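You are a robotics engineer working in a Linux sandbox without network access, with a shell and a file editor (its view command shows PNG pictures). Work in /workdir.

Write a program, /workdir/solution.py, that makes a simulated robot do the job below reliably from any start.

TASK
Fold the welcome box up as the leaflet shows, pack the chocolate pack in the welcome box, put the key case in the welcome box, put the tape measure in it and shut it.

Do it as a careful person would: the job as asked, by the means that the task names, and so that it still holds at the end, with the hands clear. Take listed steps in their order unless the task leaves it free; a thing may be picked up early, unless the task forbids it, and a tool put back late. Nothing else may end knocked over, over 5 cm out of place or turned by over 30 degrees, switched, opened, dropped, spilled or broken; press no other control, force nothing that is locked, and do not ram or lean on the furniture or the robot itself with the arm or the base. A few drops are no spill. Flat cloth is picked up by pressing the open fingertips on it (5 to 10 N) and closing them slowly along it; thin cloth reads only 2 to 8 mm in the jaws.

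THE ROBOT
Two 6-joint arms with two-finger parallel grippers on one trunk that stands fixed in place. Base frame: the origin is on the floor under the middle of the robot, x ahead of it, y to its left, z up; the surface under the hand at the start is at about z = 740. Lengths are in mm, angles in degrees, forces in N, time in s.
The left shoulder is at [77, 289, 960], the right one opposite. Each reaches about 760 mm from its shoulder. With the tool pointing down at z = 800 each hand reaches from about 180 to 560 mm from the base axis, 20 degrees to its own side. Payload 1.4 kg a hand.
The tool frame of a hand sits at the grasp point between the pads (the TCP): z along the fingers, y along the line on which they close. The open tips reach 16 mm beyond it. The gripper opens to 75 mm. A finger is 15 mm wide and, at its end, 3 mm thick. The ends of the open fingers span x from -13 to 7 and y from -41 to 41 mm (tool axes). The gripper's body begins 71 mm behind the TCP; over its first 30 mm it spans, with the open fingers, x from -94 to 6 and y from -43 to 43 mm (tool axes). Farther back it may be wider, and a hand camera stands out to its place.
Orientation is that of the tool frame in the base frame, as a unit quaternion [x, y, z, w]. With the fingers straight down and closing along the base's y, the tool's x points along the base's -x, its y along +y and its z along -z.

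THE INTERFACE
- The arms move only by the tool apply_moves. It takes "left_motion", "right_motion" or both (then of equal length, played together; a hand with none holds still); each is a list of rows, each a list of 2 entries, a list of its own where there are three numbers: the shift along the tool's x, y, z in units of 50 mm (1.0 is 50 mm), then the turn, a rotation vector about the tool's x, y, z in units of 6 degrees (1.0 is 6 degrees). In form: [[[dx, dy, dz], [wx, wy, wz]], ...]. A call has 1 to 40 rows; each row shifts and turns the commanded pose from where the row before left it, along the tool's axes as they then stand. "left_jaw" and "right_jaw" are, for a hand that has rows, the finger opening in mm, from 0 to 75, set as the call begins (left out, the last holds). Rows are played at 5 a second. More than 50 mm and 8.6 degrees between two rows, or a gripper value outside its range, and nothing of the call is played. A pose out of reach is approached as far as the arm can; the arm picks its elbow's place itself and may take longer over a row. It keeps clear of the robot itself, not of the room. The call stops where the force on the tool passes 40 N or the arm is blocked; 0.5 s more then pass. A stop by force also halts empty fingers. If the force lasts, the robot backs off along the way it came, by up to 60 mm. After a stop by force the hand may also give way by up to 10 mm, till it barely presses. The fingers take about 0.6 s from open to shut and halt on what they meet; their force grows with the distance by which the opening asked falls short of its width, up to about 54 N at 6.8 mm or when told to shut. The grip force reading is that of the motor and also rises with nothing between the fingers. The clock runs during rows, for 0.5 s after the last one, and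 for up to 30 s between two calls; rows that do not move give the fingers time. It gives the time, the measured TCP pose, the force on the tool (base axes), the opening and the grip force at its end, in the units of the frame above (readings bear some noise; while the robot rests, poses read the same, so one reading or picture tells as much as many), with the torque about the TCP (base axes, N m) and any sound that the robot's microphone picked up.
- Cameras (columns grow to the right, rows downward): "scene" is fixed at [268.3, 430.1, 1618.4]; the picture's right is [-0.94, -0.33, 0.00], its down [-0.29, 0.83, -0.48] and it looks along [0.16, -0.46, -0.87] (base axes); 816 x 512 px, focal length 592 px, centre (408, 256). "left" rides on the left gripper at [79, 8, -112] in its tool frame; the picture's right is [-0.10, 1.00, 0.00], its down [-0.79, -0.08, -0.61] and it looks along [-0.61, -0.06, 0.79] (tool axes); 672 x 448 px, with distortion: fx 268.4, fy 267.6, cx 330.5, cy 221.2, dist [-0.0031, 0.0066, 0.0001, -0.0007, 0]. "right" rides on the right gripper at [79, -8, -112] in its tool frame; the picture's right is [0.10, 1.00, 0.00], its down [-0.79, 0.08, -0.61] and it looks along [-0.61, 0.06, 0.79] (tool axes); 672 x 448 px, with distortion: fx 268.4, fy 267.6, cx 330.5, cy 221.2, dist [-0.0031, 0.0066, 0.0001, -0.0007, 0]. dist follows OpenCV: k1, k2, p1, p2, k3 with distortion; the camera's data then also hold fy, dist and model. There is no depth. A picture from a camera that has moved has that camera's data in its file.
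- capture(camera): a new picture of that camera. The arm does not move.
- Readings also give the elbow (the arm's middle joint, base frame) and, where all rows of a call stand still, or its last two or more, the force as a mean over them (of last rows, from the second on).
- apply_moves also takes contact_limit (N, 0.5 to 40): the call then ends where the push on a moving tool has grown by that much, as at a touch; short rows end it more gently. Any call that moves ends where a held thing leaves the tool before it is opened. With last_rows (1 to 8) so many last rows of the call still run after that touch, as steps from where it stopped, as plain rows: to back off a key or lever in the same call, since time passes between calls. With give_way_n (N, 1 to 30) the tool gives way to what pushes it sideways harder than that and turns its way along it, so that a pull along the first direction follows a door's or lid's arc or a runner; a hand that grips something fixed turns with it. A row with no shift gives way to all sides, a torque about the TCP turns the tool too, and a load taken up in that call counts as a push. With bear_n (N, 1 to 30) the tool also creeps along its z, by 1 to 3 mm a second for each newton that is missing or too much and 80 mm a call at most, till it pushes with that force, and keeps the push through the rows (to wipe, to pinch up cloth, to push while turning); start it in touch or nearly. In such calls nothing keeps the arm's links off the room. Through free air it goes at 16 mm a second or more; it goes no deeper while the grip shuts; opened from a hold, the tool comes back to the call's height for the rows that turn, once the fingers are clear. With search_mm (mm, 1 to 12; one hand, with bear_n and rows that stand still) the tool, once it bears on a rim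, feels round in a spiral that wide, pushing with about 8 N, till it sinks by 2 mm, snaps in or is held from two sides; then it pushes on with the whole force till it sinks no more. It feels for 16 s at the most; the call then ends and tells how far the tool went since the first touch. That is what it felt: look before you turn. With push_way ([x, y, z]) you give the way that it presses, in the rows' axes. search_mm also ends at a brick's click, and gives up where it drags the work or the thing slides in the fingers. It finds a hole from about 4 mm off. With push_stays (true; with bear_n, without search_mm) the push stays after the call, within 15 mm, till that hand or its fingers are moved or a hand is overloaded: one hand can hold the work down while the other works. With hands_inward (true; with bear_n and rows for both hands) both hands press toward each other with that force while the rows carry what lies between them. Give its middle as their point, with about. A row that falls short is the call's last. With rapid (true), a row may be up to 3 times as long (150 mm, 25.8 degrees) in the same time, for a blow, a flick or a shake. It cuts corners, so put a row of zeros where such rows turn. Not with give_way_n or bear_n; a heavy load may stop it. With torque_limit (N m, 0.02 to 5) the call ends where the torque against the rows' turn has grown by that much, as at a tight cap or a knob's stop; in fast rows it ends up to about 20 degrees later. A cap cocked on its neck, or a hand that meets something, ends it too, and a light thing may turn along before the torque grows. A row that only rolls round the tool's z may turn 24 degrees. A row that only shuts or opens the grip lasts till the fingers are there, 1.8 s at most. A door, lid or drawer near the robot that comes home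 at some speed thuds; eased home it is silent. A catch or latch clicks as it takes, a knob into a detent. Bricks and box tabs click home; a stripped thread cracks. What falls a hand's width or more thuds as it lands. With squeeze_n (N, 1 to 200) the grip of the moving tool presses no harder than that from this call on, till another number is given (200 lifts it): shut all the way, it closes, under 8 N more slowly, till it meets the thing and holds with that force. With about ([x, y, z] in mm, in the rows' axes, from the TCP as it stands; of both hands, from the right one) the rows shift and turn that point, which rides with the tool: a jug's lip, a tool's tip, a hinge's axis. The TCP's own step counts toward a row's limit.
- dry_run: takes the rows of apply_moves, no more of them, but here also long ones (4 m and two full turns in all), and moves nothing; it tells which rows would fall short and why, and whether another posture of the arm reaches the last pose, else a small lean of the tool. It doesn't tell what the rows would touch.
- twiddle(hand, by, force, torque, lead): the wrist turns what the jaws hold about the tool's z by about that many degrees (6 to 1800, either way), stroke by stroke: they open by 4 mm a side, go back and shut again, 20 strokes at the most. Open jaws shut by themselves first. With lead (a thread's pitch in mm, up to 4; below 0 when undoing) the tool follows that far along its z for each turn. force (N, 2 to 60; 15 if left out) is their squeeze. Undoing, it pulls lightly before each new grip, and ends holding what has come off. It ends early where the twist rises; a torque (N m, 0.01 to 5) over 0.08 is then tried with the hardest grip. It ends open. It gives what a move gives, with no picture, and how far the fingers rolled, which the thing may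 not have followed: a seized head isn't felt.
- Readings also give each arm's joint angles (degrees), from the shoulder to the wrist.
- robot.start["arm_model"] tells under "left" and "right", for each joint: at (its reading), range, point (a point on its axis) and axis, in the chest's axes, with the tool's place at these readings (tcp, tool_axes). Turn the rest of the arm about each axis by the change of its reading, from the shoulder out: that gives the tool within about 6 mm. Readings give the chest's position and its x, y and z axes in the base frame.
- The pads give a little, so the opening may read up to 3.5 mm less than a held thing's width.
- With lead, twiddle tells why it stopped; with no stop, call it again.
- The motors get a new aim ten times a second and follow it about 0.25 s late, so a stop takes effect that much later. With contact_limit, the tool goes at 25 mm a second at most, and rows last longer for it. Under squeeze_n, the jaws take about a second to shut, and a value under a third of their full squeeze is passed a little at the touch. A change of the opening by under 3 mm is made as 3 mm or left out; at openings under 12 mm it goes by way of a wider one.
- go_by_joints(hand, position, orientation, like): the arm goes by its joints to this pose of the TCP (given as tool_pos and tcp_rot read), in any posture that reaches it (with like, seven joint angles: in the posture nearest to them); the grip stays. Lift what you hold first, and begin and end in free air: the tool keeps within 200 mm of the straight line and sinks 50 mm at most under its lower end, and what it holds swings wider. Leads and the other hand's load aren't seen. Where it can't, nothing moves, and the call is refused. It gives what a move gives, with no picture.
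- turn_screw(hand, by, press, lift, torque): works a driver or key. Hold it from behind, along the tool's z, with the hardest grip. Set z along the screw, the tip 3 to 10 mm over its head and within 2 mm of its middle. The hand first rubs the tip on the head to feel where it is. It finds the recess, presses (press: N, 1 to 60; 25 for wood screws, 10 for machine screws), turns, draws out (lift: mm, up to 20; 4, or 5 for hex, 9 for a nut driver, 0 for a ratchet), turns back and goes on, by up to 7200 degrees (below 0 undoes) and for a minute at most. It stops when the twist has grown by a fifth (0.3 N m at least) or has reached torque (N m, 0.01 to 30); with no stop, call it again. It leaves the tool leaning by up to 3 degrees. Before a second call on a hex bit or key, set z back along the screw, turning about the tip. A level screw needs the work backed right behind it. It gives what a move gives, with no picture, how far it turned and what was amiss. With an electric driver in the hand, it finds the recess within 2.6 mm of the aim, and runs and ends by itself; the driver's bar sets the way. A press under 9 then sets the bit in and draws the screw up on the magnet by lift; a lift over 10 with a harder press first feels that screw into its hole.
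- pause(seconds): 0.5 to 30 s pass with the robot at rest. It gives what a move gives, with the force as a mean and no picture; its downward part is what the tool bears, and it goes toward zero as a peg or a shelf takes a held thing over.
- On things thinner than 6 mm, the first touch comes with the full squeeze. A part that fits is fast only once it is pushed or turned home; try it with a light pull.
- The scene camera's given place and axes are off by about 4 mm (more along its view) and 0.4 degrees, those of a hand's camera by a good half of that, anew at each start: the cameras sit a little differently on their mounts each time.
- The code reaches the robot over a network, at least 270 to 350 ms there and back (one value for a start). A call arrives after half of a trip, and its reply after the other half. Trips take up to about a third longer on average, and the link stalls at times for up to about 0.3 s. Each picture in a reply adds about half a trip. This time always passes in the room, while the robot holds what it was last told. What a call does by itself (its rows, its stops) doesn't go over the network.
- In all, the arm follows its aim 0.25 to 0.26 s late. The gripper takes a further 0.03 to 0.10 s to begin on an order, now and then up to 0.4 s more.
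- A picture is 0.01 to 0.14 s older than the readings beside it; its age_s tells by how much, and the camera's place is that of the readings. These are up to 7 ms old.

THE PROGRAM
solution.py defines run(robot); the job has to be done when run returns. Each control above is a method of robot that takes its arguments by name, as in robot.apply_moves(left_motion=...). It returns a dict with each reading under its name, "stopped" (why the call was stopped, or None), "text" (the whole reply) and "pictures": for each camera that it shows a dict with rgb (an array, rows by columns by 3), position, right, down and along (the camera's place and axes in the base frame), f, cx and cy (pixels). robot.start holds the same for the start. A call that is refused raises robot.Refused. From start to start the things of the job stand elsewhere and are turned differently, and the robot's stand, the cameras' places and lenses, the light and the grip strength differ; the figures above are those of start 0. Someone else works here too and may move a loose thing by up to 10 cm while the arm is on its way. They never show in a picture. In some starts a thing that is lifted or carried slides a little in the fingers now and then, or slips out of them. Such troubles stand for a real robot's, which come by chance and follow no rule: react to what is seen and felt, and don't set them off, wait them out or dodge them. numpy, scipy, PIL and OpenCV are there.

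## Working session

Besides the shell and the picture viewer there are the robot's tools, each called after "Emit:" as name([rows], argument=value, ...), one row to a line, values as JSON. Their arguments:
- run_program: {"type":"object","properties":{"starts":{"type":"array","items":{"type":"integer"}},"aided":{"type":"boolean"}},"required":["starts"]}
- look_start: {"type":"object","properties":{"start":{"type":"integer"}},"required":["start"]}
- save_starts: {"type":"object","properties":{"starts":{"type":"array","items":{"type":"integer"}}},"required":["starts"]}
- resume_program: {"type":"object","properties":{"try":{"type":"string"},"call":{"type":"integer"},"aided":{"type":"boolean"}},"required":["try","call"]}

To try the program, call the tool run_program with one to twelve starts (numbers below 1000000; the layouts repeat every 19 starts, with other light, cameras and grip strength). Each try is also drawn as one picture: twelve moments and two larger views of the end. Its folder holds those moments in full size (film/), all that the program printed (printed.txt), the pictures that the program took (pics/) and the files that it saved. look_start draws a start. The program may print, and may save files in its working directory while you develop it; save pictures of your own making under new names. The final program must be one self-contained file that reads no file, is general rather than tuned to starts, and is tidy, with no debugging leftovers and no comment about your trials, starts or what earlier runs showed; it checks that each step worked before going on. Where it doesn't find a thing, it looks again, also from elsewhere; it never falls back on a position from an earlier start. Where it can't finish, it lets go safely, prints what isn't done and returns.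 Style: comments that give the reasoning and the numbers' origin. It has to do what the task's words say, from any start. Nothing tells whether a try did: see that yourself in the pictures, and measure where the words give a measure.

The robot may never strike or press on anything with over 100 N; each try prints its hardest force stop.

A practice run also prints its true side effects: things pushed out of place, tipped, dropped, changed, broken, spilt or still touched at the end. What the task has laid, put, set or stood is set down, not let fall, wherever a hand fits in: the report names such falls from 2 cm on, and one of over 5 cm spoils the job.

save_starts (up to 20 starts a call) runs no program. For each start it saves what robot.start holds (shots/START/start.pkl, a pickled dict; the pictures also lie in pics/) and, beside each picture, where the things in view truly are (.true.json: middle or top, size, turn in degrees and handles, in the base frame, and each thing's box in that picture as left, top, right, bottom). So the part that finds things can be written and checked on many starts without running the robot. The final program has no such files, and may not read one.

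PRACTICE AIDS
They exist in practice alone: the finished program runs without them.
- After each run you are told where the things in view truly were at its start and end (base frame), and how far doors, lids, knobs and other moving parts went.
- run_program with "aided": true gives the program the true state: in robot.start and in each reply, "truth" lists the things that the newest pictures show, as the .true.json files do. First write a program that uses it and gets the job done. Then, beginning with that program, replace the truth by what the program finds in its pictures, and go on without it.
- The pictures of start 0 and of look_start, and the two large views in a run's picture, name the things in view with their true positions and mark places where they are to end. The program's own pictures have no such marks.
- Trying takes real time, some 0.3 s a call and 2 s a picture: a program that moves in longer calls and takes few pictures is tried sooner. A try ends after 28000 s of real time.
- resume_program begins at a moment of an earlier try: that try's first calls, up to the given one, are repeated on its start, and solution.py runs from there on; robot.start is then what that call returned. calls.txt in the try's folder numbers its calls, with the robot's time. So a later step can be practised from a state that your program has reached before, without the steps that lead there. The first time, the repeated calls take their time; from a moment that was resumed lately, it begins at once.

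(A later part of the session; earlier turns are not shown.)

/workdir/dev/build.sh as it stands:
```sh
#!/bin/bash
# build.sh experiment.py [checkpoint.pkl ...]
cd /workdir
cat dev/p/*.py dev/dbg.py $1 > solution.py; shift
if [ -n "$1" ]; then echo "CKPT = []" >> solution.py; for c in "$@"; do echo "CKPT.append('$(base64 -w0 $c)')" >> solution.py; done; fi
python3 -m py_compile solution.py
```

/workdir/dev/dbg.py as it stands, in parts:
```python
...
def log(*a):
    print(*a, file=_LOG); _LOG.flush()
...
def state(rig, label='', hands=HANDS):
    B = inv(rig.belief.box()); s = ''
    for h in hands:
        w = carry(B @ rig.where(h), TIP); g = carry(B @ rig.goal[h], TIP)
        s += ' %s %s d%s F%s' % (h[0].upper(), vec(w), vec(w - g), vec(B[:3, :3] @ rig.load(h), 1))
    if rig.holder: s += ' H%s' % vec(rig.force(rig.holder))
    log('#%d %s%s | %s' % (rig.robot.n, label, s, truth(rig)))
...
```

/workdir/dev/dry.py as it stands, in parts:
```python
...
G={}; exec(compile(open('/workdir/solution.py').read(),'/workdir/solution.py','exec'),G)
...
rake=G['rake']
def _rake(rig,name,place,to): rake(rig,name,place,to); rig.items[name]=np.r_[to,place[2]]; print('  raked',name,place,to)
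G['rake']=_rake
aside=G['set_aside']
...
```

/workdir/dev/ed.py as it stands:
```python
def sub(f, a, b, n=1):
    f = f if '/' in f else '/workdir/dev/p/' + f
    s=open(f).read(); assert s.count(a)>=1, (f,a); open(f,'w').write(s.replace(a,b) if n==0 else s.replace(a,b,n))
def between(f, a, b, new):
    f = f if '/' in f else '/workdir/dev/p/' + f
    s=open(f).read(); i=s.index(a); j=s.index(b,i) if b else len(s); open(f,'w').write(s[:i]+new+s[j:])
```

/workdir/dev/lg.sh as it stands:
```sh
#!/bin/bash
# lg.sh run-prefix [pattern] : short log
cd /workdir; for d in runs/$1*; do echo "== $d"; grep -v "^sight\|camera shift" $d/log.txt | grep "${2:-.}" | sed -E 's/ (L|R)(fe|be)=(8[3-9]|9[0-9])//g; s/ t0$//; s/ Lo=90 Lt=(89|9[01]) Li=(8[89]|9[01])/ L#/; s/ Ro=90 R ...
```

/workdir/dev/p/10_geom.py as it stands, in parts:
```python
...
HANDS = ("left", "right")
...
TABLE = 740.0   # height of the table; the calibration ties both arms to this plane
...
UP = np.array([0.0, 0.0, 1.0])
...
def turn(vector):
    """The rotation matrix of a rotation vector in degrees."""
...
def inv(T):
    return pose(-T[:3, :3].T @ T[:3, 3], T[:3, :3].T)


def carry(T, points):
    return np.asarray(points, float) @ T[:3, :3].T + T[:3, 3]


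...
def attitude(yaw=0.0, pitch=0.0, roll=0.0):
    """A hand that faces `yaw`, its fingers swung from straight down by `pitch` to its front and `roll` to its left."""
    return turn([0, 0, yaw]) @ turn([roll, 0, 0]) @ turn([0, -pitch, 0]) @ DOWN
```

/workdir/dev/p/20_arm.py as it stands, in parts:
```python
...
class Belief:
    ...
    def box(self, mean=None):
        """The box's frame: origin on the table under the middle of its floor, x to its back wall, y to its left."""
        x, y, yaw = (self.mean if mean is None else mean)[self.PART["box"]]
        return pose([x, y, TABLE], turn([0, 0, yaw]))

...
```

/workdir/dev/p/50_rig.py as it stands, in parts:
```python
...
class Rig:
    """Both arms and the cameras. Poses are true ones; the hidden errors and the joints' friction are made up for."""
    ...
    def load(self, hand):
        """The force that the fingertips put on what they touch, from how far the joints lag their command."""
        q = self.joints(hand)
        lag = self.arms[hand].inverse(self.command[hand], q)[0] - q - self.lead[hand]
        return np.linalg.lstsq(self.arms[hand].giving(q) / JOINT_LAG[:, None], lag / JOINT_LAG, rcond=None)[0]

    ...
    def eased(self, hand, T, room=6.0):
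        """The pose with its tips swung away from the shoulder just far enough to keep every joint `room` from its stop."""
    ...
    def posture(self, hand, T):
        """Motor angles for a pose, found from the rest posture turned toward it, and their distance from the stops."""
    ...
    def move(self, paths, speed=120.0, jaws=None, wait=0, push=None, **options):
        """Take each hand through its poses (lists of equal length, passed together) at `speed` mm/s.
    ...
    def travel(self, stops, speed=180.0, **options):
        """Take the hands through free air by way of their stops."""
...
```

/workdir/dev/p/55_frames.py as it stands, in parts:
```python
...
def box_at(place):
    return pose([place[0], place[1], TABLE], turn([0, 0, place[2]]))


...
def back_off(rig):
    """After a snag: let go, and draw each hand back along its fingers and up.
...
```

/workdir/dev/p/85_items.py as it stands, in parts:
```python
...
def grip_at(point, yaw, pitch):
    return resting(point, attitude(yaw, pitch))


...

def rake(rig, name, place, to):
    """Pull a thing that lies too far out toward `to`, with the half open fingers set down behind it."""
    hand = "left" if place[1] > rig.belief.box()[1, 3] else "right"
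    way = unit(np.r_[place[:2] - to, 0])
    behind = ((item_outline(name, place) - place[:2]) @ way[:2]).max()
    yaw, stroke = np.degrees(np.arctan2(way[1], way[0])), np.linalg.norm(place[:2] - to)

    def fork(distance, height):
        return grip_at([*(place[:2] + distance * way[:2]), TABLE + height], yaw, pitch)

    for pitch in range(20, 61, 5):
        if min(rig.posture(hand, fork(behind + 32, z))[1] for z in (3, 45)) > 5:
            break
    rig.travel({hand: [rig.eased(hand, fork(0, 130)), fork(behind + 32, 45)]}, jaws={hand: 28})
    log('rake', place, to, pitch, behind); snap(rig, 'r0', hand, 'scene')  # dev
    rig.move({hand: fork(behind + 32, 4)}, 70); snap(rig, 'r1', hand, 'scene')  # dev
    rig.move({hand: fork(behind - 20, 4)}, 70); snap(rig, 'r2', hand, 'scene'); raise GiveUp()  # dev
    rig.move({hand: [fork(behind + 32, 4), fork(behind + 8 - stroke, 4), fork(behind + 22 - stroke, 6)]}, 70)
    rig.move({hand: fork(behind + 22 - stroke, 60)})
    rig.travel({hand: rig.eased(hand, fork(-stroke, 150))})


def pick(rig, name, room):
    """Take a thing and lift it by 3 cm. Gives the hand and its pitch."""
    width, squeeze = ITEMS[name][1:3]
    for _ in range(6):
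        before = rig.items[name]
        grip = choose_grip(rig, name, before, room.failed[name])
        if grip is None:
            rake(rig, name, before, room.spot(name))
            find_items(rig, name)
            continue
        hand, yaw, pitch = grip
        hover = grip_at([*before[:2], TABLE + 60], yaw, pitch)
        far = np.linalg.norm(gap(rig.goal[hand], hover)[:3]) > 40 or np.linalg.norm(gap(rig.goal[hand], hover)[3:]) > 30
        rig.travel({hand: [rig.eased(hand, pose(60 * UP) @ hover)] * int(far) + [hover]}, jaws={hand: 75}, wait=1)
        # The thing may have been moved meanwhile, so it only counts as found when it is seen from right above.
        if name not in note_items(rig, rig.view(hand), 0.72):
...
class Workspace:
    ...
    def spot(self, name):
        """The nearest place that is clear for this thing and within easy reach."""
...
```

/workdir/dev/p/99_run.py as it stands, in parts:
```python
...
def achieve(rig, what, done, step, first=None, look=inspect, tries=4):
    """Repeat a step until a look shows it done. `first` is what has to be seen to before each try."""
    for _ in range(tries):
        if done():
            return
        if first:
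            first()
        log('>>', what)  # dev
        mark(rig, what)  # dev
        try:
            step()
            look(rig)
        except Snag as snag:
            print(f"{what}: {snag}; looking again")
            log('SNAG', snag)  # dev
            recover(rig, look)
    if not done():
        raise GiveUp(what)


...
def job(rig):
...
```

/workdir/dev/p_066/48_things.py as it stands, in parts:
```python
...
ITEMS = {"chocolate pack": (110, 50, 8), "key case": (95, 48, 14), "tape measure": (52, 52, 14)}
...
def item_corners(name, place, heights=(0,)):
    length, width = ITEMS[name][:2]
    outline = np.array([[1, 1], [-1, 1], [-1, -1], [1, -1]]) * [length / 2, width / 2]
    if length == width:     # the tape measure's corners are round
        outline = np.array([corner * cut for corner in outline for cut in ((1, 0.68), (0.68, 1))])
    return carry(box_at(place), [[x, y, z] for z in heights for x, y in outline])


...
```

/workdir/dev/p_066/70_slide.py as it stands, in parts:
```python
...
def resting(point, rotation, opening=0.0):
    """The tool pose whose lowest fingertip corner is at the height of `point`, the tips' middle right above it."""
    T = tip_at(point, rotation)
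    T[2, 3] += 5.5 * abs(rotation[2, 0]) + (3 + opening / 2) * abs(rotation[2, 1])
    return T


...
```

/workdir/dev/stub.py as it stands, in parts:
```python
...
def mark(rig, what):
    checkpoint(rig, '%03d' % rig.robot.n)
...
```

Emit:
resume_program(try="077_start16", call=42, aided=true)

```text
start 16: the program ran to its end; ended at 89 s after 9 calls; force stops 0; side effects: none; picture: runs/079_start16/film.png
truly, at the start (base frame, mm): welcome box middle [460.0, -31.0, 741.0], turned -82.0 degrees; chocolate pack middle [462.0, -382.0, 748.0], turned 10.0 degrees; welcome box inside top [464.0, -31.0, 743.0], turned -82.0 degrees; key case middle [684.0, 239.0, 748.0], turned -138.0 degrees; tape measure middle [435.0, 341.0, 748.0], turned -34.0 degrees; welcome box front wall middle [367.0, -44.0, 741.0], turned to 0.0 degrees (shut 90.0, open 0.0); welcome box right front ear middle [385.0, -169.0, 741.0], turned to -0.0 degrees (shut 90.0, open 0.0); welcome box right outer wall middle [478.0, -168.0, 741.0], turned to -0.0 degrees (shut 90.0, open 0.0); welcome box right wall top middle [483.0, -206.0, 741.0], turned to 0.0 degrees (shut 90.0, open 0.0); welcome box left front ear middle [352.0, 82.0, 741.0], turned to -0.0 degrees (shut 90.0, open 0.0); welcome box right inner wall middle [488.0, -242.0, 741.0], turned to 0.0 degrees (shut 90.0, open 0.0); welcome box left outer wall middle [441.0, 106.0, 741.0], turned to -0.0 degrees (shut 90.0, open 0.0); welcome box right back ear middle [568.0, -144.0, 741.0], turned to 0.0 degrees (shut 90.0, open 0.0); welcome box back wall middle [552.0, -19.0, 741.0], turned to -0.0 degrees (shut 90.0, open 0.0); welcome box left wall top middle [436.0, 143.0, 741.0], turned to 0.0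 degrees (shut 90.0, open 0.0); welcome box left back ear middle [534.0, 106.0, 741.0], turned to 0.0 degrees (shut 90.0, open 0.0)
truly, at the end (base frame, mm): welcome box middle [460.0, -31.0, 741.0], turned -82.0 degrees; chocolate pack middle [462.0, -382.0, 748.0], turned 10.0 degrees; welcome box inside top [464.0, -31.0, 743.0], turned -82.0 degrees; key case middle [684.0, 239.0, 748.0], turned -138.0 degrees; tape measure middle [435.0, 341.0, 748.0], turned -34.0 degrees; welcome box left lid wing middle [628.0, 110.0, 741.0], turned to 0.0 degrees (shut 90.0, open 0.0); welcome box left back ear middle [534.0, 106.0, 741.0], turned to 0.0 degrees (shut 90.0, open 0.0); welcome box tuck flap middle [731.0, 5.0, 741.0], turned to -0.0 degrees (shut 90.0, open 0.0); welcome box lid middle [643.0, -7.0, 741.0], turned to -0.0 degrees (shut 90.0, open 0.0); welcome box left inner wall middle [431.0, 180.0, 741.0], turned to 0.0 degrees (shut 90.0, open 0.0); welcome box left wall top middle [436.0, 143.0, 741.0], turned to 0.0 degrees (shut 90.0, open 0.0); welcome box left outer wall middle [441.0, 106.0, 741.0], turned to -0.0 degrees (shut 90.0, open 0.0); welcome box back wall middle [552.0, -19.0, 741.0], turned to -0.0 degrees (shut 90.0, open 0.0); welcome box right inner wall middle [488.0, -242.0, 741.0], turned to 0.0 degrees (shut 90.0, open 0.0); welcome box right front ear middle [385.0, -169.0, 741.0], turned to -0.0 degrees (shut 90.0, open 0.0); welcome box right wall top middle [483.0, -206.0, 741.0], turned to 0.0 degrees (shut 90.0, open 0.0)
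truly, parts that move: welcome box front wall turns from 90 (shut) to 0 (open) degrees: 0 at the start, 0 to 0 on the way, 0 at the end; welcome box right front ear turns from 90 (shut) to 0 (open) degrees: -0 at the start, -0 to -0 on the way, -0 at the end; welcome box right outer wall turns from 90 (shut) to 0 (open) degrees: -0 at the start, -0 to -0 on the way, -0 at the end; welcome box right wall top turns from 90 (shut) to 0 (open) degrees: 0 at the start, 0 to 0 on the way, 0 at the end; welcome box left front ear turns from 90 (shut) to 0 (open) degrees: -0 at the start, -0 to -0 on the way, -0 at the end; welcome box right inner wall turns from 90 (shut) to 0 (open) degrees: 0 at the start, 0 to 0 on the way, 0 at the end; welcome box left outer wall turns from 90 (shut) to 0 (open) degrees: -0 at the start, -0 to -0 on the way, -0 at the end; welcome box right back ear turns from 90 (shut) to 0 (open) degrees: 0 at the start, 0 to 0 on the way, 0 at the end
gave up
```

```bash
cd /workdir; dev/lg.sh 079; python3 -c "
import cv2,numpy as np,glob
d=glob.glob('runs/079*')[0]
a=[cv2.imread(f)[:448,:672] for f in sorted(glob.glob(d+'/s*_l.png'))];b=[cv2.imread(f)[:448,:672] for f in sorted(glob.glob(d+'/s*_s.png'))]
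cv2.imwrite('/tmp/a.png',cv2.resize(np.vstack([np.hstack(a),np.hstack(b)]),None,fx=.8,fy=.8))"
```

```text
== runs/079_start16
>> moving the key case aside
rake [680.2 241.9  41. ] [484. 448.] 60 26.126786265514443
#45 r0 L (288,190,52) d(0,-1,2) F(-0.5,0.4,-0.1) R (-125,-258,259) d(1,0,-1) F(0.1,-0.1,0.2) |  box 460,-31 y8
#48 r1 L (292,189,20) d(3,-2,11) F(0.1,0.1,-0.4) R (-125,-258,260) d(1,0,-0) F(0.1,-0.1,0.2) |  box 460,-31 y8
#51 r2 L (266,225,25) d(8,-8,16) F(-1.2,1.5,-0.3) R (-124,-258,260) d(1,0,-0) F(0.1,-0.1,0.2) |  box 460,-31 y8
GAVE UP GiveUp()
end  box 460,-31 y8 t0 t 88.1
```

View /tmp/a.png

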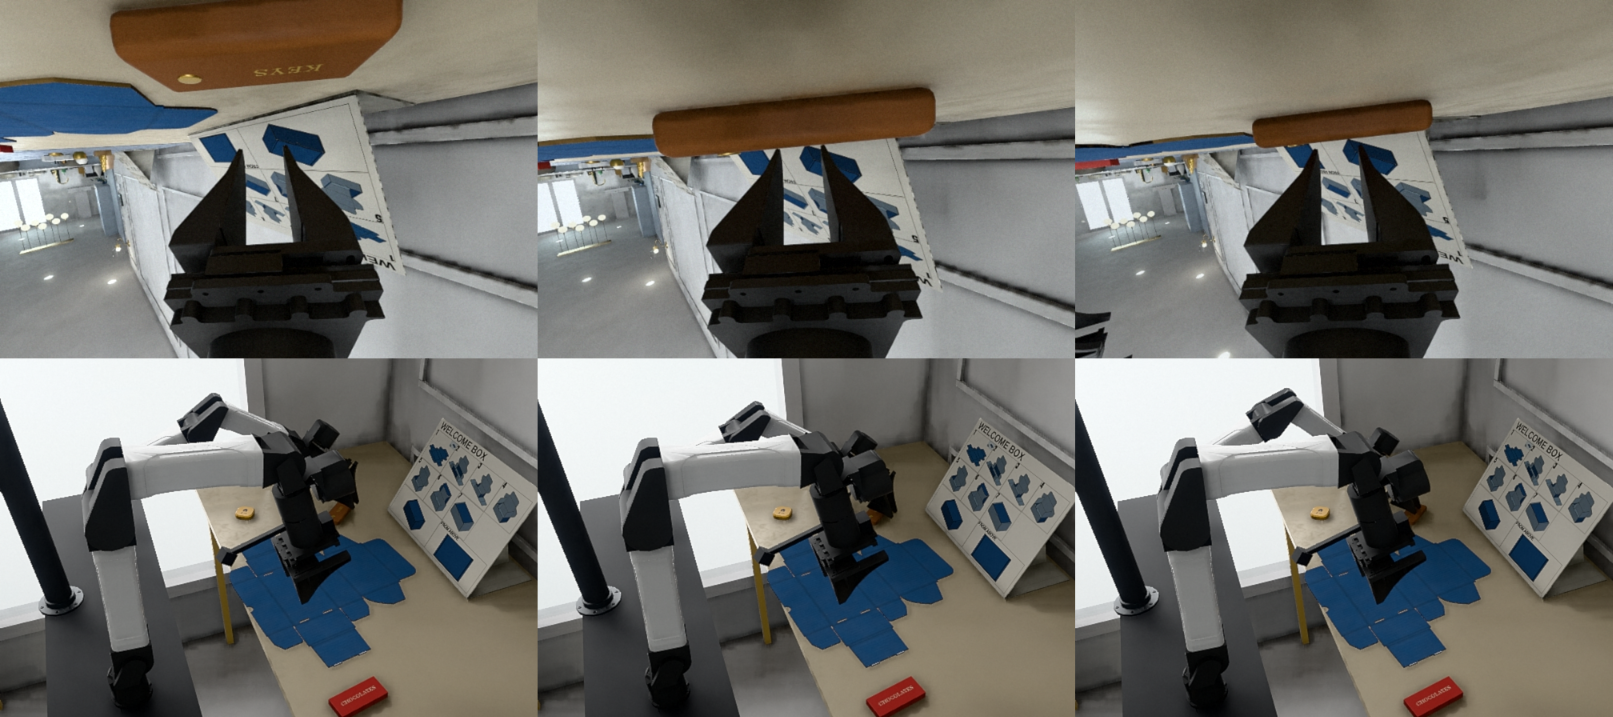

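```bash
cd /workdir; sed -n 12,80p dev/p/70_slide.py; dev/lg.sh 077_start11 ">> [mp]\|key case\|grip\|SNAG\|down\|inside" 170 | head -40
```

```text
def needed_pitch(hand, point):
    """Straight down, a hand reaches 480 mm from its shoulder; leaning gains 4 mm a degree. This keeps 50 mm in hand."""
    return max(0.0, (np.hypot(point[0] - 60, point[1] - 300 * SIDE[hand]) - 430) / 4)


def swing_places(start, goal):
    """The blank's way from one place to another. It turns before it goes farther out, to keep its lid off the leaflet."""
    return [start + [t * t, t, t] * (goal - start) for t in np.linspace(0, 1, 13)]


def swing_blank(rig, goal):
    """Turn and shift the flat blank between two fingertips that stand in opposite corners of its outline."""
    start = place_of(rig.belief.box())
    way = np.sign(goal[2])
    near = "left" if way > 0 else "right"

    def through(*stations):
        paths = {hand: [] for hand in HANDS}
        for place, inward, height in stations:
            for hand in HANDS:
                corner = np.array([way * (65.0 - 0.4 * inward), 159.0 - inward, 0]) * SIDE[hand]
                point = carry(box_at(place), corner + [0, 0, height])
                paths[hand].append(resting(point, attitude(-60 * way if hand == near else 0, needed_pitch(hand, point))))
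        return paths

    rig.travel(through((start, -14, 50)), jaws=dict.fromkeys(HANDS, 0))
    rig.move(through((start, -14, 8)))
    rig.settle(*HANDS)
    # The card is 2.7 mm thick, so the tips must stay right on the table: 3 N hold them there.
    rig.move(through((start, -14, 0), (start, 8, 0)), 40, push=dict.fromkeys(HANDS, [-3 * UP] * 2))
    state(rig, 'in')  # dev
    rig.move(through(*[(place, 8, 0) for place in swing_places(start, goal)[1:]]), 90)
    line = rig.tip("left") - rig.tip("right")
    place = np.r_[(rig.tip("left") + rig.tip("right"))[:2] / 2,
                  np.degrees(np.arctan2(line[1], line[0]) - np.arctan2(159, way * 65))]
    rig.belief.box_moved(4, 2, place)
    state(rig, 'there')  # dev
    rig.move(through((place, -10, 2), (place, -10, 70)), 100, push=dict.fromkeys(HANDS, np.zeros((2, 3))))


def shift_box(rig, goal):
    """Slide the box toward `goal` by its front wall, as far as a wrist can turn in one go."""
    start, front = place_of(rig.belief.box()), rig.angles["front"]

    def grip(hand, yaw, share, rise=0.0):
        # The fingers lie along the wall, 18 mm below its top and beside the notch in its middle.
        B = box_at(start + share * (goal - start))
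        point = [-HALF_DEPTH - (50 + rise) * cosd(front), 30 * SIDE[hand], (50 + rise) * sind(front)]
        return B @ tip_at(point, turn([0, front - 90, 0]) @ attitude(yaw, 12 * (yaw * SIDE[hand] < 0)))

    def span(hand, yaw):
        rooms = [rig.posture(hand, grip(hand, yaw, share, rise))[1] for share in np.linspace(0, 1, 11) for rise in (0, 45)]
        return np.sum(np.minimum.accumulate(rooms)[1::2] > 6) - 1

    hands = HANDS if abs(start[2]) < 25 else ["left" if start[2] < 0 else "right"]
    hand, yaw = max([(h, y * SIDE[h]) for h in hands for y in (-90, 90)], key=lambda choice: span(*choice))
    share = span(hand, yaw) / 10
    if share <= 0:
        raise Snag("the front wall is out of reach")
    rig.travel({hand: [grip(hand, yaw, 0, 60)]}, jaws={hand: 44})
    rig.move({hand: grip(hand, yaw, 0)}, 100)
    rig.move({}, jaws={hand: 0}, wait=3)
    state(rig, 'pinch %.1f' % rig.width(hand), [hand])  # dev
    if rig.width(hand) < 1:
        raise Snag("the fingers missed the front wall")
    rig.move({hand: [grip(hand, yaw, t * share) for t in np.linspace(0, 1, 7)[1:]]}, 120)
    rig.belief.box_moved(5, 4, start + share * (goal - start))
    rig.move({}, jaws={hand: 30}, wait=2)
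    rig.move({hand: rig.eased(hand, grip(hand, yaw, share, 60))})
== runs/077_start11
   #40 scene key case fit 0.80 at (651,269,86) err (2,-4,0)
>> moving the chocolate pack aside
#48 grip 49.8 8.3 R (-101,-327,2) d(-3,1,-2) F(0.0,0.2,2.6) |  box 361,5 y15
#54 down R (-118,-371,2) d(-3,2,-0) F(0.0,-0.0,-0.3) |  box 361,5 y15
   #58 right key case fit 0.81 at (648,266,81) err (-1,-7,-5)
>> packing the chocolate pack
#329 grip 50.0 11.7 R (-66,-386,1) d(-4,0,-3) F(-0.1,0.2,2.4) | L# R# box 418,5 y1
#334 down R (3,-1,4) d(-1,-1,-1) F(-0.0,0.1,0.4) | F=89 B=89 Lo=90 Li=88 R# box 418,5 y1
inside chocolate pack [0.72, 0.78] {'name': 'chocolate pack', 'centre': [420.0, 8.0, 751.0], 'size': [110.0, 50.0, 16.0], 'yaw': -87.0, 'tilt': 0, 'foot_top_z': [743.0, 7
>> packing the key case
   #347 left key case fit 0.86 at (506,269,91) err (1,1,-1)
   #349 left key case fit 0.89 at (509,265,91) err (4,-3,-1)
#354 grip 47.6 16.6 L (103,258,2) d(-1,1,-2) F(-0.6,-0.1,1.2) | F=89 B=89 lid=-19 L# R# Rw=10 box 418,5 y1
SNAG stopped in row 16 (left hand): the held thing left the tool
inside key case [0.0, 0.0] {'name': 'key case', 'centre': [418.0, 175.0, 748.0], 'size': [95.0, 48.0, 16.0], 'yaw': 93.0, 'tilt': 0, 'foot_top_z': [740.0, 756.0]}
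   #368 left key case fit 0.59 at (408,179,94) err (-1,2,1)
   #371 left key case fit 0.89 at (410,178,94) err (2,1,0)
>> packing the key case
   #373 left key case fit 0.89 at (411,174,92) err (2,-2,-2)
#378 grip 47.8 14.9 L (5,181,1) d(-1,0,-3) F(-0.4,0.1,1.7) | F=89 B=90 lid=-18 tuck=-1 L# Lw=-2 Ri=88 Rw=10 box 416,-6 y-1
#383 down L (3,1,21) d(-1,1,0) F(0.0,-0.1,-0.2) | F=89 B=90 lid=-18 L# Lw=-2 R# box 416,-6 y-1
   #388 left key case fit 0.76 at (417,-26,90) err (7,-25,-2)
   #388 right key case fit 0.80 at (419,27,91) err (10,28,-1)
inside key case [0.95, 0.94] {'name': 'key case', 'centre': [417.0, -3.0, 767.0], 'size': [95.0, 48.0, 16.0], 'yaw': 91.0, 'tilt': 0, 'foot_top_z': [759.0, 775.0]}
>> packing the tape measure
#406 grip 52.8 11.6 L (78,402,2) d(0,0,-2) F(-0.4,-0.2,0.7) | F=89 lid=-18 tuck=-1 L# Lw=-2 Ro=90 Rt=91 Rw=10 box 416,-6 y-1
#413 down L (3,2,36) d(-1,2,-1) F(0.0,-0.2,0.0) | F=89 B=90 lid=-18 L# Lw=-2 Ro=90 Rt=91 Rw=10 box 416,-6 y-1
inside tape measure [1.48, 1.34] {'name': 'tape measure', 'centre': [419.0, -5.0, 783.0], 'size': [52.0, 52.0, 16.0], 'yaw': 82.0, 'tilt': 0, 'foot_top_z': [775.0, 791.0]
#472 down L (-43,19,77) d(6,3,-4) F(-1.4,0.7,-2.8) | F=89 B=91 lid=91 tuck=88 L# Lw=94 R# Rw=94 box 422,-2 y-3
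```

```bash
cd /workdir; cat > /tmp/t.py <<'EOF'
import pickle,glob,json,numpy as np
exec("".join(open(f).read() for f in sorted(glob.glob("/workdir/dev/p/[1-9]*.py"))))
class R: start=pickle.load(open('/workdir/shots/16/start.pkl','rb'))
Rig.regain=lambda s:None
rig=Rig(R())
print(rig.arms['left'].points[0])
for el in (90,):
  for p in (0,20,30,35,40,45,48,50):
    r=max(r for r in range(400,800,4) if rig.posture('left',grip_at([60+r,300,TABLE+4],0,p))[1]>3)
    print(p,r,'cam',carry(grip_at([600,300,4],0,p),[79,0,-112])[2].round(),carry(grip_at([600,300,4],0,p),[90,0,-124])[2].round())
for p in (40,50,55,60):
  for s in (1,-1):
    f=lambda r: resting([60+r,300,TABLE+4],attitude(0,p)@turn([0,0,90*s]))
    print('rolled',p,s,max([r for r in range(400,800,4) if rig.posture('left',f(r))[1]>3],default=0))
for n in range(19):
    seen={}
    for f in sorted(glob.glob('/workdir/shots/%d/pics/*.true.json'%n)):
        for t in json.load(open(f))['things']: seen.setdefault(t['name'],t)
    print(n,[(k[0],round(np.hypot(seen[k]['centre'][0]-60,abs(seen[k]['centre'][1])-300))) for k in ITEMS if k in seen],end='; ')
EOF
python3 /tmp/t.py
```

```text
[ 60.2199952 299.875976  919.       ]
0 476 cam 132.0 144.0
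20 568 cam 99.0 106.0
30 612 cam 77.0 82.0
35 632 cam 66.0 70.0
40 652 cam 54.0 56.0
45 672 cam 42.0 43.0
48 684 cam 34.0 34.0
50 688 cam 29.0 29.0
rolled 40 1 684
rolled 40 -1 684
rolled 50 1 712
rolled 50 -1 712
rolled 55 1 724
rolled 55 -1 724
rolled 60 1 736
rolled 60 -1 736
0 [('c', 340), ('k', 283), ('t', 550)]; 1 [('c', 435), ('k', 515), ('t', 591)]; 2 [('c', 253), ('k', 328), ('t', 516)]; 3 [('c', 524), ('k', 339), ('t', 424)]; 4 [('c', 264), ('k', 536), ('t', 528)]; 5 [('c', 455), ('k', 355), ('t', 512)]; 6 [('c', 370), ('k', 376), ('t', 264)]; 7 [('c', 301), ('k', 362), ('t', 421)]; 8 [('c', 300), ('k', 218), ('t', 217)]; 9 [('c', 428), ('k', 254), ('t', 471)]; 10 [('c', 274), ('k', 383), ('t', 383)]; 11 [('c', 305), ('k', 601), ('t', 451)]; 12 [('c', 443), ('k', 369), ('t', 525)]; 13 [('c', 358), ('k', 294), ('t', 444)]; 14 [('c', 382), ('k', 315), ('t', 485)]; 15 [('c', 349), ('k', 410), ('t', 496)]; 16 [('c', 410), ('k', 627), ('t', 377)]; 17 [('c', 441), ('k', 244), ('t', 405)]; 18 [('c', 275), ('k', 253), ('t', 462)]; 
```

```bash
cd /workdir; cat > /tmp/new.py <<'EOF'
import sys; sys.path.insert(0,'dev')
from ed import *
between('85_items.py','def rake(rig, name, place, to):','def pick(rig, name, room):','''def rake(rig, name, spot):
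    """Pull a thing that lies too far out toward the shoulder, and a little toward `spot`, with the half open fingers.

    They are set down behind it or, where the arm ends short of that, on it. Leaning by 48 degrees the hand reaches 680 mm;
    any flatter and its camera would touch the table."""
    place = rig.items[name]
    hand = "left" if place[1] > rig.belief.box()[1, 3] else "right"
    out = place[:2] - rig.arms[hand].points[0][:2]
    distance, yaw = np.linalg.norm(out), np.degrees(np.arctan2(out[1], out[0]))
    frame = box_at([*place[:2], yaw])
    corners = carry(inv(frame), item_corners(name, place))
    rim = np.linspace(corners, np.roll(corners, 1, axis=0), 20).reshape(-1, 3)
    behind, side = min(((rim[abs(rim[:, 1] - side) < 20, 0].max(), side) for side in (0, -14, 14)), key=lambda b: b[0] + abs(b[1]) / 2)
    first, last = min(behind + 28, 678 - distance), min(445 - distance, -40) + 30
    drift = np.clip(carry(inv(frame), [*spot, 0])[1], 0.3 * (last - first), 0.3 * (first - last))

    def at(x, y, z):
        return grip_at(carry(frame, [x, y, z]), yaw, np.clip((distance + x - 470) / 4, 25, 48))

    rig.travel({hand: [rig.eased(hand, at(-20, side, 130)), rig.eased(hand, at(first, side, 40), 3)]}, jaws={hand: 26})
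    rig.move({hand: at(first, side, 2)}, 60, push={hand: -2 * UP})
    state(rig, 'rake', [hand])  # dev
    rig.move({hand: [at(x, y, 2) for x, y in np.linspace([first, side], [last, drift], 5)[1:]]}, 70)
    state(rig, 'raked', [hand])  # dev
    rig.move({hand: [at(last + 10, drift, 8), at(last + 14, drift, 60)]}, push={hand: np.zeros((2, 3))})
    rig.travel({hand: rig.eased(hand, at(last - 30, drift, 150))})


''')
sub('85_items.py','rake(rig, name, before, room.spot(name))','rake(rig, name, room.spot(name))')
EOF
python3 /tmp/new.py; grep -n "def item_corners" -A6 dev/p/*.py
python3 - <<'EOF'
s=open('/workdir/dev/dry.py').read()
a=s.index('def _rake'); b=s.index("G['rake']=_rake")
s=s[:a]+"def _rake(rig,name,to):\n    p=rig.items[name]; rake(rig,name,to); T=rig.goal['left' if p[1]>0 else 'right']; rig.items[name]=np.r_[G['carry'](T,G['TIP'])[:2],p[2]]; print('  raked',name,p,to,rig.items[name])\n"+s[b:]
open('/workdir/dev/dry.py','w').write(s)
EOF
dev/build.sh dev/stub.py; python3 dev/dry.py 11 16 2>&1 | tail -12 | cut -c1-220
```

```text
dev/p/48_things.py:12:def item_corners(name, place, heights=(0,)):
dev/p/48_things.py-13-    length, width = ITEMS[name][:2]
dev/p/48_things.py-14-    outline = np.array([[1, 1], [-1, 1], [-1, -1], [1, -1]]) * [length / 2, width / 2]
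dev/p/48_things.py-15-    if length == width:     # the tape measure's corners are round
dev/p/48_things.py-16-        outline = np.array([corner * cut for corner in outline for cut in ((1, 0.68), (0.68, 1))])
dev/p/48_things.py-17-    return carry(box_at(place), [[x, y, z] for z in heights for x, y in outline])
dev/p/48_things.py-18-
11
  aside chocolate pack [ 364. -328. -135.] [ 348.  -384.    13.7]
  raked key case [660. 268.  85.] [508. 268.] [504.1 268.2  85. ]
16
  raked key case [ 684.  239. -138.] [484. 448.] [ 509.   317.3 -138. ]
  aside key case [ 684.  239. -138.] [484.  448.  -10.8]
  aside tape measure [435. 341. -34.] [396.  536.    5.1]
tight joints: {}
```

```bash
cd /workdir; cat > /tmp/new.py <<'EOF'
import sys; sys.path.insert(0,'dev')
from ed import *
sub('99_run.py','''        if first:
            first()
        log('>>', what)  # dev
        mark(rig, what)  # dev
        try:
            step()
''','''        try:
            if first:
                first()
            log('>>', what)  # dev
            mark(rig, what)  # dev
            step()
''')
open('dev/p/99_run.py','a').write('''

def left_undone(rig):
    undone = [] if all(map(rig.locked, HANDS)) else ["the box is not folded up"]
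    undone += [f"the {name} is not packed" for name in ITEMS if name not in rig.packed]
    return undone + ["the lid is not shut"]


def run(robot):
    rig = Rig(robot)
    try:
        job(rig)
        print("The box is folded, packed and shut.")
    except (GiveUp, Snag, robot.Refused) as trouble:
        print(f"Gave up ({trouble}): {'; '.join(left_undone(rig))}.")
        try:
            back_off(rig)
        except (Snag, robot.Refused) as trouble:
            print(f"The hands could not be drawn back ({trouble}).")
''')
EOF
python3 /tmp/new.py; dev/build.sh dev/stub.py; python3 dev/dry.py 6 2>&1 | tail -3 | cut -c1-220
```

```text
  aside key case [436. 300. 118.] [436. 380. -18.]
  aside tape measure [299. 187. -18.] [300.  288.  -32.9]
tight joints: {}
```

Emit:
run_program(starts=[16,4,6,7], aided=true)

```text
start 16: the program ran to its end; ended at 1081 s after 490 calls; force stops 0; side effects: none; picture: runs/080_start16/film.png
truly, at the start (base frame, mm): welcome box middle [460.0, -31.0, 741.0], turned -82.0 degrees; chocolate pack middle [462.0, -382.0, 748.0], turned 10.0 degrees; welcome box inside top [464.0, -31.0, 743.0], turned -82.0 degrees; key case middle [684.0, 239.0, 748.0], turned -138.0 degrees; tape measure middle [435.0, 341.0, 748.0], turned -34.0 degrees; welcome box front wall middle [367.0, -44.0, 741.0], turned to 0.0 degrees (shut 90.0, open 0.0); welcome box right front ear middle [385.0, -169.0, 741.0], turned to -0.0 degrees (shut 90.0, open 0.0); welcome box right outer wall middle [478.0, -168.0, 741.0], turned to -0.0 degrees (shut 90.0, open 0.0); welcome box right wall top middle [483.0, -206.0, 741.0], turned to 0.0 degrees (shut 90.0, open 0.0); welcome box left front ear middle [352.0, 82.0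, 741.0], turned to -0.0 degrees (shut 90.0, open 0.0); welcome box right inner wall middle [488.0, -242.0, 741.0], turned to 0.0 degrees (shut 90.0, open 0.0); welcome box left outer wall middle [441.0, 106.0, 741.0], turned to -0.0 degrees (shut 90.0, open 0.0); welcome box right back ear middle [568.0, -144.0, 741.0], turned to 0.0 degrees (shut 90.0, open 0.0); welcome box back wall middle [552.0, -19.0, 741.0], turned to -0.0 degrees (shut 90.0, open 0.0); welcome box left wall top middle [436.0, 143.0, 741.0], turned to 0.0 degrees (shut 90.0, open 0.0); welcome box left back ear middle [534.0, 106.0, 741.0], turned to 0.0 degrees (shut 90.0, open 0.0)
truly, at the end (base frame, mm): welcome box middle [426.0, 4.0, 741.0], turned -91.0 degrees; welcome box right wall top middle [425.0, -97.0, 810.0], turned to 90.8 degrees (shut 90.0, open 0.0); welcome box left wall top middle [428.0, 104.0, 810.0], turned to 90.4 degrees (shut 90.0, open 0.0); welcome box right outer wall middle [425.0, -100.0, 776.0], turned to 89.6 degrees (shut 90.0, open 0.0); welcome box left outer wall middle [428.0, 107.0, 776.0], turned to 89.6 degrees (shut 90.0, open 0.0); welcome box right lid wing middle [426.0, -87.0, 782.0], turned to 92.4 degrees (shut 90.0, open 0.0); welcome box left inner wall middle [428.0, 100.0, 776.0], turned to 89.0 degrees (shut 90.0, open 0.0); welcome box right inner wall middle [425.0, -93.0, 776.0], turned to 88.6 degrees (shut 90.0, open 0.0); welcome box lid middle [427.0, 4.0, 808.0], turned to 91.5 degrees (shut 90.0, open 0.0); welcome box front wall middle [367.0, 5.0, 776.0], turned to 89.4 degrees (shut 90.0, open 0.0); welcome box tuck flap middle [370.0, 5.0, 775.0], turned to 88.1 degrees (shut 90.0, open 0.0); welcome box back wall middle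 [485.0, 3.0, 776.0], turned to 90.8 degrees (shut 90.0, open 0.0)
truly, parts that move: welcome box front wall turns from 90 (shut) to 0 (open) degrees: 0 at the start, 0 to 141.6 on the way, 89.4 at the end; welcome box right front ear turns from 90 (shut) to 0 (open) degrees: -0 at the start, -13.7 to 154.7 on the way, 89.5 at the end; welcome box right outer wall turns from 90 (shut) to 0 (open) degrees: -0 at the start, -0 to 90.4 on the way, 89.6 at the end; welcome box right wall top turns from 90 (shut) to 0 (open) degrees: 0 at the start, -0.2 to 99.5 on the way, 90.8 at the end; welcome box left front ear turns from 90 (shut) to 0 (open) degrees: -0 at the start, -13.7 to 156.8 on the way, 89.5 at the end; welcome box right inner wall turns from 90 (shut) to 0 (open) degrees: 0 at the start, -8.5 to 110.3 on the way, 88.6 at the end; welcome box left outer wall turns from 90 (shut) to 0 (open) degrees: -0 at the start, -1.8 to 90.6 on the way, 89.6 at the end; welcome box right back ear turns from 90 (shut) to 0 (open) degrees: 0 at the start, -26.1 to 146.3 on the way, 89.5 at the end

start 4: the program ran to its end; ended at 853 s after 384 calls; force stops 1, the hardest at 40 N; side effects: none; picture: runs/080_start4/film.png
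truly, at the start (base frame, mm): welcome box middle [330.0, 34.0, 741.0], turned -86.0 degrees; chocolate pack middle [320.0, -344.0, 748.0], turned 159.0 degrees; welcome box inside top [334.0, 35.0, 743.0], turned -86.0 degrees; key case middle [581.0, 428.0, 748.0], turned -20.0 degrees; tape measure middle [587.0, 266.0, 748.0], turned -149.0 degrees; welcome box right front ear middle [247.0, -98.0, 741.0], turned to -0.0 degrees (shut 90.0, open 0.0); welcome box front wall middle [237.0, 28.0, 741.0], turned to -0.0 degrees (shut 90.0, open 0.0); welcome box right outer wall middle [340.0, -103.0, 741.0], turned to -0.0 degrees (shut 90.0, open 0.0); welcome box right wall top middle [343.0, -141.0, 741.0], turned to 0.0 degrees (shut 90.0, open 0.0); welcome box right inner wall middle [345.0, -178.0, 741.0], turned to 0.0 degrees (shut 90.0, open 0.0); welcome box right back ear middle [431.0, -85.0, 741.0], turned to 0.0 degrees (shut 90.0, open 0.0); welcome box back wall middle [423.0, 41.0, 741.0], turned to -0.0 degrees (shut 90.0, open 0.0); welcome box left front ear middle [229.0, 154.0, 741.0], turned to -0.0 degrees (shut 90.0, open 0.0); welcome box left outer wall middle [320.0, 172.0, 741.0], turned to -0.0 degrees (shut 90.0, open 0.0); welcome box left back ear middle [413.0, 167.0, 741.0], turned to 0.0 degrees (shut 90.0, open 0.0); welcome box right lid wing middle [524.0, -70.0, 741.0], turned to 0.0 degrees (shut 90.0, open 0.0)
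truly, at the end (base frame, mm): welcome box middle [275.0, 301.0, 798.0], turned -122.0 degrees; chocolate pack middle [418.0, 15.0, 748.0], turned 94.0 degrees; welcome box inside top [277.0, 299.0, 795.0], turned -122.0 degrees; key case middle [581.0, 428.0, 748.0], turned -20.0 degrees; tape measure middle [494.0, 362.0, 748.0], turned 152.0 degrees; welcome box front wall middle [291.0, 291.0, 864.0], turned to 89.5 degrees (shut 90.0, open 0.0); welcome box left wall top middle [385.0, 351.0, 815.0], turned to 88.5 degrees (shut 90.0, open 0.0); welcome box left inner wall middle [355.0, 365.0, 807.0], turned to 90.9 degrees (shut 90.0, open 0.0); welcome box right wall top middle [280.0, 180.0, 815.0], turned to 91.0 degrees (shut 90.0, open 0.0); welcome box right inner wall middle [254.0, 201.0, 807.0], turned to 88.4 degrees (shut 90.0, open 0.0); welcome box left lid wing middle [455.0, 328.0, 758.0], turned to 1.6 degrees (shut 90.0, open 0.0); welcome box right outer wall middle [250.0, 195.0, 807.0], turned to 89.6 degrees (shut 90.0, open 0.0); welcome box lid middle [393.0, 228.0, 757.0], turned to -17.2 degrees (shut 90.0, open 0.0); welcome box back wall middle [316.0, 275.0, 750.0], turned to 90.9 degrees (shut 90.0, open 0.0); welcome box tuck flap middle [468.0, 181.0, 755.0], turned to 1.5 degrees (shut 90.0, open 0.0); welcome box right lid wing middle [332.0, 128.0, 760.0], turned to 7.5 degrees (shut 90.0, open 0.0)
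truly, parts that move: welcome box right front ear turns from 90 (shut) to 0 (open) degrees: -0 at the start, -13.9 to 153.5 on the way, 89.5 at the end; welcome box front wall turns from 90 (shut) to 0 (open) degrees: -0 at the start, -0 to 141.7 on the way, 89.5 at the end; welcome box right outer wall turns from 90 (shut) to 0 (open) degrees: -0 at the start, -0 to 90.4 on the way, 89.6 at the end; welcome box right wall top turns from 90 (shut) to 0 (open) degrees: 0 at the start, 0 to 99.6 on the way, 91 at the end; welcome box right inner wall turns from 90 (shut) to 0 (open) degrees: 0 at the start, -6.7 to 104.3 on the way, 88.4 at the end; welcome box right back ear turns from 90 (shut) to 0 (open) degrees: 0 at the start, -28.1 to 145.6 on the way, 89.5 at the end; welcome box back wall turns from 90 (shut) to 0 (open) degrees: -0 at the start, -0 to 147.2 on the way, 90.9 at the end; welcome box left front ear turns from 90 (shut) to 0 (open) degrees: -0 at the start, -13.9 to 149.1 on the way, 89.5 at the end
packing the chocolate pack: stopped in row 30 (right hand): the held thing left the tool; the commanded pose is now the measured one; looking again
packing the chocolate pack: the fingers missed the chocolate pack; looking again
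gave up finding the box again

start 6: the program ran to its end; ended at 1139 s after 514 calls; force stops 0; side effects: none; picture: runs/080_start6/film.png
truly, at the start (base frame, mm): welcome box middle [368.0, -5.0, 741.0], turned -96.0 degrees; chocolate pack middle [411.0, -416.0, 748.0], turned -123.0 degrees; welcome box inside top [372.0, -6.0, 743.0], turned -96.0 degrees; key case middle [436.0, 300.0, 748.0], turned 118.0 degrees; tape measure middle [299.0, 187.0, 748.0], turned -18.0 degrees; welcome box right outer wall middle [353.0, -142.0, 741.0], turned to -0.0 degrees (shut 90.0, open 0.0); welcome box right front ear middle [263.0, -121.0, 741.0], turned to -0.0 degrees (shut 90.0, open 0.0); welcome box left front ear middle [290.0, 130.0, 741.0], turned to -0.0 degrees (shut 90.0, open 0.0); welcome box right wall top middle [349.0, -180.0, 741.0], turned to 0.0 degrees (shut 90.0, open 0.0); welcome box left outer wall middle [383.0, 132.0, 741.0], turned to -0.0 degrees (shut 90.0, open 0.0); welcome box front wall middle [276.0, 5.0, 741.0], turned to 0.0 degrees (shut 90.0, open 0.0); welcome box left wall top middle [387.0, 170.0, 741.0], turned to 0.0 degrees (shut 90.0, open 0.0); welcome box right inner wall middle [345.0, -217.0, 741.0], turned to 0.0 degrees (shut 90.0, open 0.0); welcome box left inner wall middle [391.0, 207.0, 741.0], turned to 0.0 degrees (shut 90.0, open 0.0); welcome box right back ear middle [446.0, -141.0, 741.0], turned to 0.0 degrees (shut 90.0, open 0.0); welcome box back wall middle [461.0, -15.0, 741.0], turned to -0.0 degrees (shut 90.0, open 0.0)
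truly, at the end (base frame, mm): welcome box left wall top middle [412.0, 99.0, 811.0], turned to 90.0 degrees (shut 90.0, open 0.0); welcome box right wall top middle [415.0, -101.0, 810.0], turned to 90.5 degrees (shut 90.0, open 0.0); welcome box left outer wall middle [412.0, 103.0, 776.0], turned to 89.6 degrees (shut 90.0, open 0.0); welcome box right outer wall middle [415.0, -104.0, 776.0], turned to 89.6 degrees (shut 90.0, open 0.0); welcome box left lid wing middle [414.0, 89.0, 783.0], turned to 94.3 degrees (shut 90.0, open 0.0); welcome box left inner wall middle [412.0, 96.0, 777.0], turned to 89.4 degrees (shut 90.0, open 0.0); welcome box right lid wing middle [416.0, -91.0, 783.0], turned to 94.4 degrees (shut 90.0, open 0.0); welcome box right inner wall middle [415.0, -97.0, 776.0], turned to 88.9 degrees (shut 90.0, open 0.0); welcome box lid middle [414.0, -1.0, 808.0], turned to 91.2 degrees (shut 90.0, open 0.0); welcome box front wall middle [354.0, -2.0, 776.0], turned to 89.3 degrees (shut 90.0, open 0.0); welcome box tuck flap middle [357.0, -1.0, 775.0], turned to 88.4 degrees (shut 90.0, open 0.0); welcome box back wall middle [472.0, 0.0, 776.0], turned to 91.1 degrees (shut 90.0, open 0.0)
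truly, parts that move: welcome box right outer wall turns from 90 (shut) to 0 (open) degrees: -0 at the start, -0 to 90.4 on the way, 89.6 at the end; welcome box right front ear turns from 90 (shut) to 0 (open) degrees: -0 at the start, -15.9 to 154.5 on the way, 89.5 at the end; welcome box left front ear turns from 90 (shut) to 0 (open) degrees: -0 at the start, -15.9 to 147.3 on the way, 89.5 at the end; welcome box right wall top turns from 90 (shut) to 0 (open) degrees: 0 at the start, 0 to 99.6 on the way, 90.5 at the end; welcome box left outer wall turns from 90 (shut) to 0 (open) degrees: -0 at the start, -0 to 90.4 on the way, 89.6 at the end; welcome box front wall turns from 90 (shut) to 0 (open) degrees: 0 at the start, 0 to 142.3 on the way, 89.3 at the end; welcome box left wall top turns from 90 (shut) to 0 (open) degrees: 0 at the start, 0 to 96.3 on the way, 90 at the end; welcome box right inner wall turns from 90 (shut) to 0 (open) degrees: 0 at the start, -7.6 to 107.6 on the way, 88.9 at the end

start 7: the program ran to its end; ended at 1202 s after 566 calls; force stops 1, the hardest at 40 N; side effects: none; picture: runs/080_start7/film.png
truly, at the start (base frame, mm): welcome box middle [355.0, -33.0, 741.0], turned -95.0 degrees; chocolate pack middle [352.0, -375.0, 748.0], turned -70.0 degrees; welcome box inside top [359.0, -33.0, 743.0], turned -95.0 degrees; key case middle [415.0, 371.0, 748.0], turned -99.0 degrees; tape measure middle [477.0, 241.0, 748.0], turned -164.0 degrees; welcome box right outer wall middle [342.0, -170.0, 741.0], turned to -0.0 degrees (shut 90.0, open 0.0); welcome box right front ear middle [251.0, -150.0, 741.0], turned to -0.0 degrees (shut 90.0, open 0.0); welcome box right wall top middle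 [338.0, -208.0, 741.0], turned to 0.0 degrees (shut 90.0, open 0.0); welcome box right inner wall middle [335.0, -245.0, 741.0], turned to 0.0 degrees (shut 90.0, open 0.0); welcome box front wall middle [262.0, -24.0, 741.0], turned to 0.0 degrees (shut 90.0, open 0.0); welcome box right back ear middle [435.0, -167.0, 741.0], turned to 0.0 degrees (shut 90.0, open 0.0); welcome box left front ear middle [275.0, 101.0, 741.0], turned to -0.0 degrees (shut 90.0, open 0.0); welcome box back wall middle [448.0, -42.0, 741.0], turned to -0.0 degrees (shut 90.0, open 0.0); welcome box left inner wall middle [374.0, 179.0, 741.0], turned to 0.0 degrees (shut 90.0, open 0.0); welcome box left wall top middle [371.0, 142.0, 741.0], turned to 0.0 degrees (shut 90.0, open 0.0); welcome box left outer wall middle [367.0, 104.0, 741.0], turned to -0.0 degrees (shut 90.0, open 0.0)
truly, at the end (base frame, mm): welcome box middle [501.0, -2.0, 741.0], turned -102.0 degrees; chocolate pack middle [498.0, 9.0, 751.0], turned 79.0 degrees; key case middle [494.0, -1.0, 767.0], turned 79.0 degrees; welcome box right lid wing middle [478.0, -89.0, 825.0], turned to 94.6 degrees (shut 90.0, open 0.0); welcome box right wall top middle [479.0, -100.0, 811.0], turned to 90.3 degrees (shut 90.0, open 0.0); welcome box left lid wing middle [517.0, 86.0, 825.0], turned to 94.8 degrees (shut 90.0, open 0.0); welcome box left wall top middle [522.0, 95.0, 811.0], turned to 90.3 degrees (shut 90.0, open 0.0); welcome box tuck flap middle [439.0, 11.0, 871.0], turned to 55.6 degrees (shut 90.0, open 0.0); welcome box right outer wall middle [478.0, -103.0, 776.0], turned to 89.6 degrees (shut 90.0, open 0.0); welcome box left outer wall middle [523.0, 99.0, 776.0], turned to 89.6 degrees (shut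 90.0, open 0.0); welcome box left inner wall middle [521.0, 92.0, 776.0], turned to 89.1 degrees (shut 90.0, open 0.0); welcome box lid middle [512.0, -5.0, 846.0], turned to 51.3 degrees (shut 90.0, open 0.0); welcome box front wall middle [443.0, 10.0, 776.0], turned to 89.9 degrees (shut 90.0, open 0.0); welcome box back wall middle [558.0, -15.0, 776.0], turned to 91.1 degrees (shut 90.0, open 0.0)
truly, parts that move: welcome box right outer wall turns from 90 (shut) to 0 (open) degrees: -0 at the start, -0 to 90.4 on the way, 89.6 at the end; welcome box right front ear turns from 90 (shut) to 0 (open) degrees: -0 at the start, -20.9 to 151.8 on the way, 89.5 at the end; welcome box right wall top turns from 90 (shut) to 0 (open) degrees: 0 at the start, -0.2 to 99.6 on the way, 90.3 at the end; welcome box right inner wall turns from 90 (shut) to 0 (open) degrees: 0 at the start, -8.3 to 99.5 on the way, 89.1 at the end; welcome box front wall turns from 90 (shut) to 0 (open) degrees: 0 at the start, 0 to 144 on the way, 89.9 at the end; welcome box right back ear turns from 90 (shut) to 0 (open) degrees: 0 at the start, -14.9 to 138.4 on the way, 89.5 at the end; welcome box left front ear turns from 90 (shut) to 0 (open) degrees: -0 at the start, -20.9 to 150 on the way, 89.5 at the end; welcome box back wall turns from 90 (shut) to 0 (open) degrees: -0 at the start, -0 to 142.1 on the way, 91.1 at the end
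moving the chocolate pack aside: stopped in row 11 (right hand): the held thing left the tool; the commanded pose is now the measured one; looking again
turning the blank: stopped in row 3 (left hand): the force on the tool passed its limit at 40 N (the readings are from after the stop); the commanded pose is now the measured one; looking again
shutting the lid: the tuck flap stayed outside; looking again
shutting the lid: the tuck flap stayed outside; looking again
shutting the lid: the tuck flap stayed outside; looking again
shutting the lid: the tuck flap stayed outside; looking again
gave up shutting the lid
```

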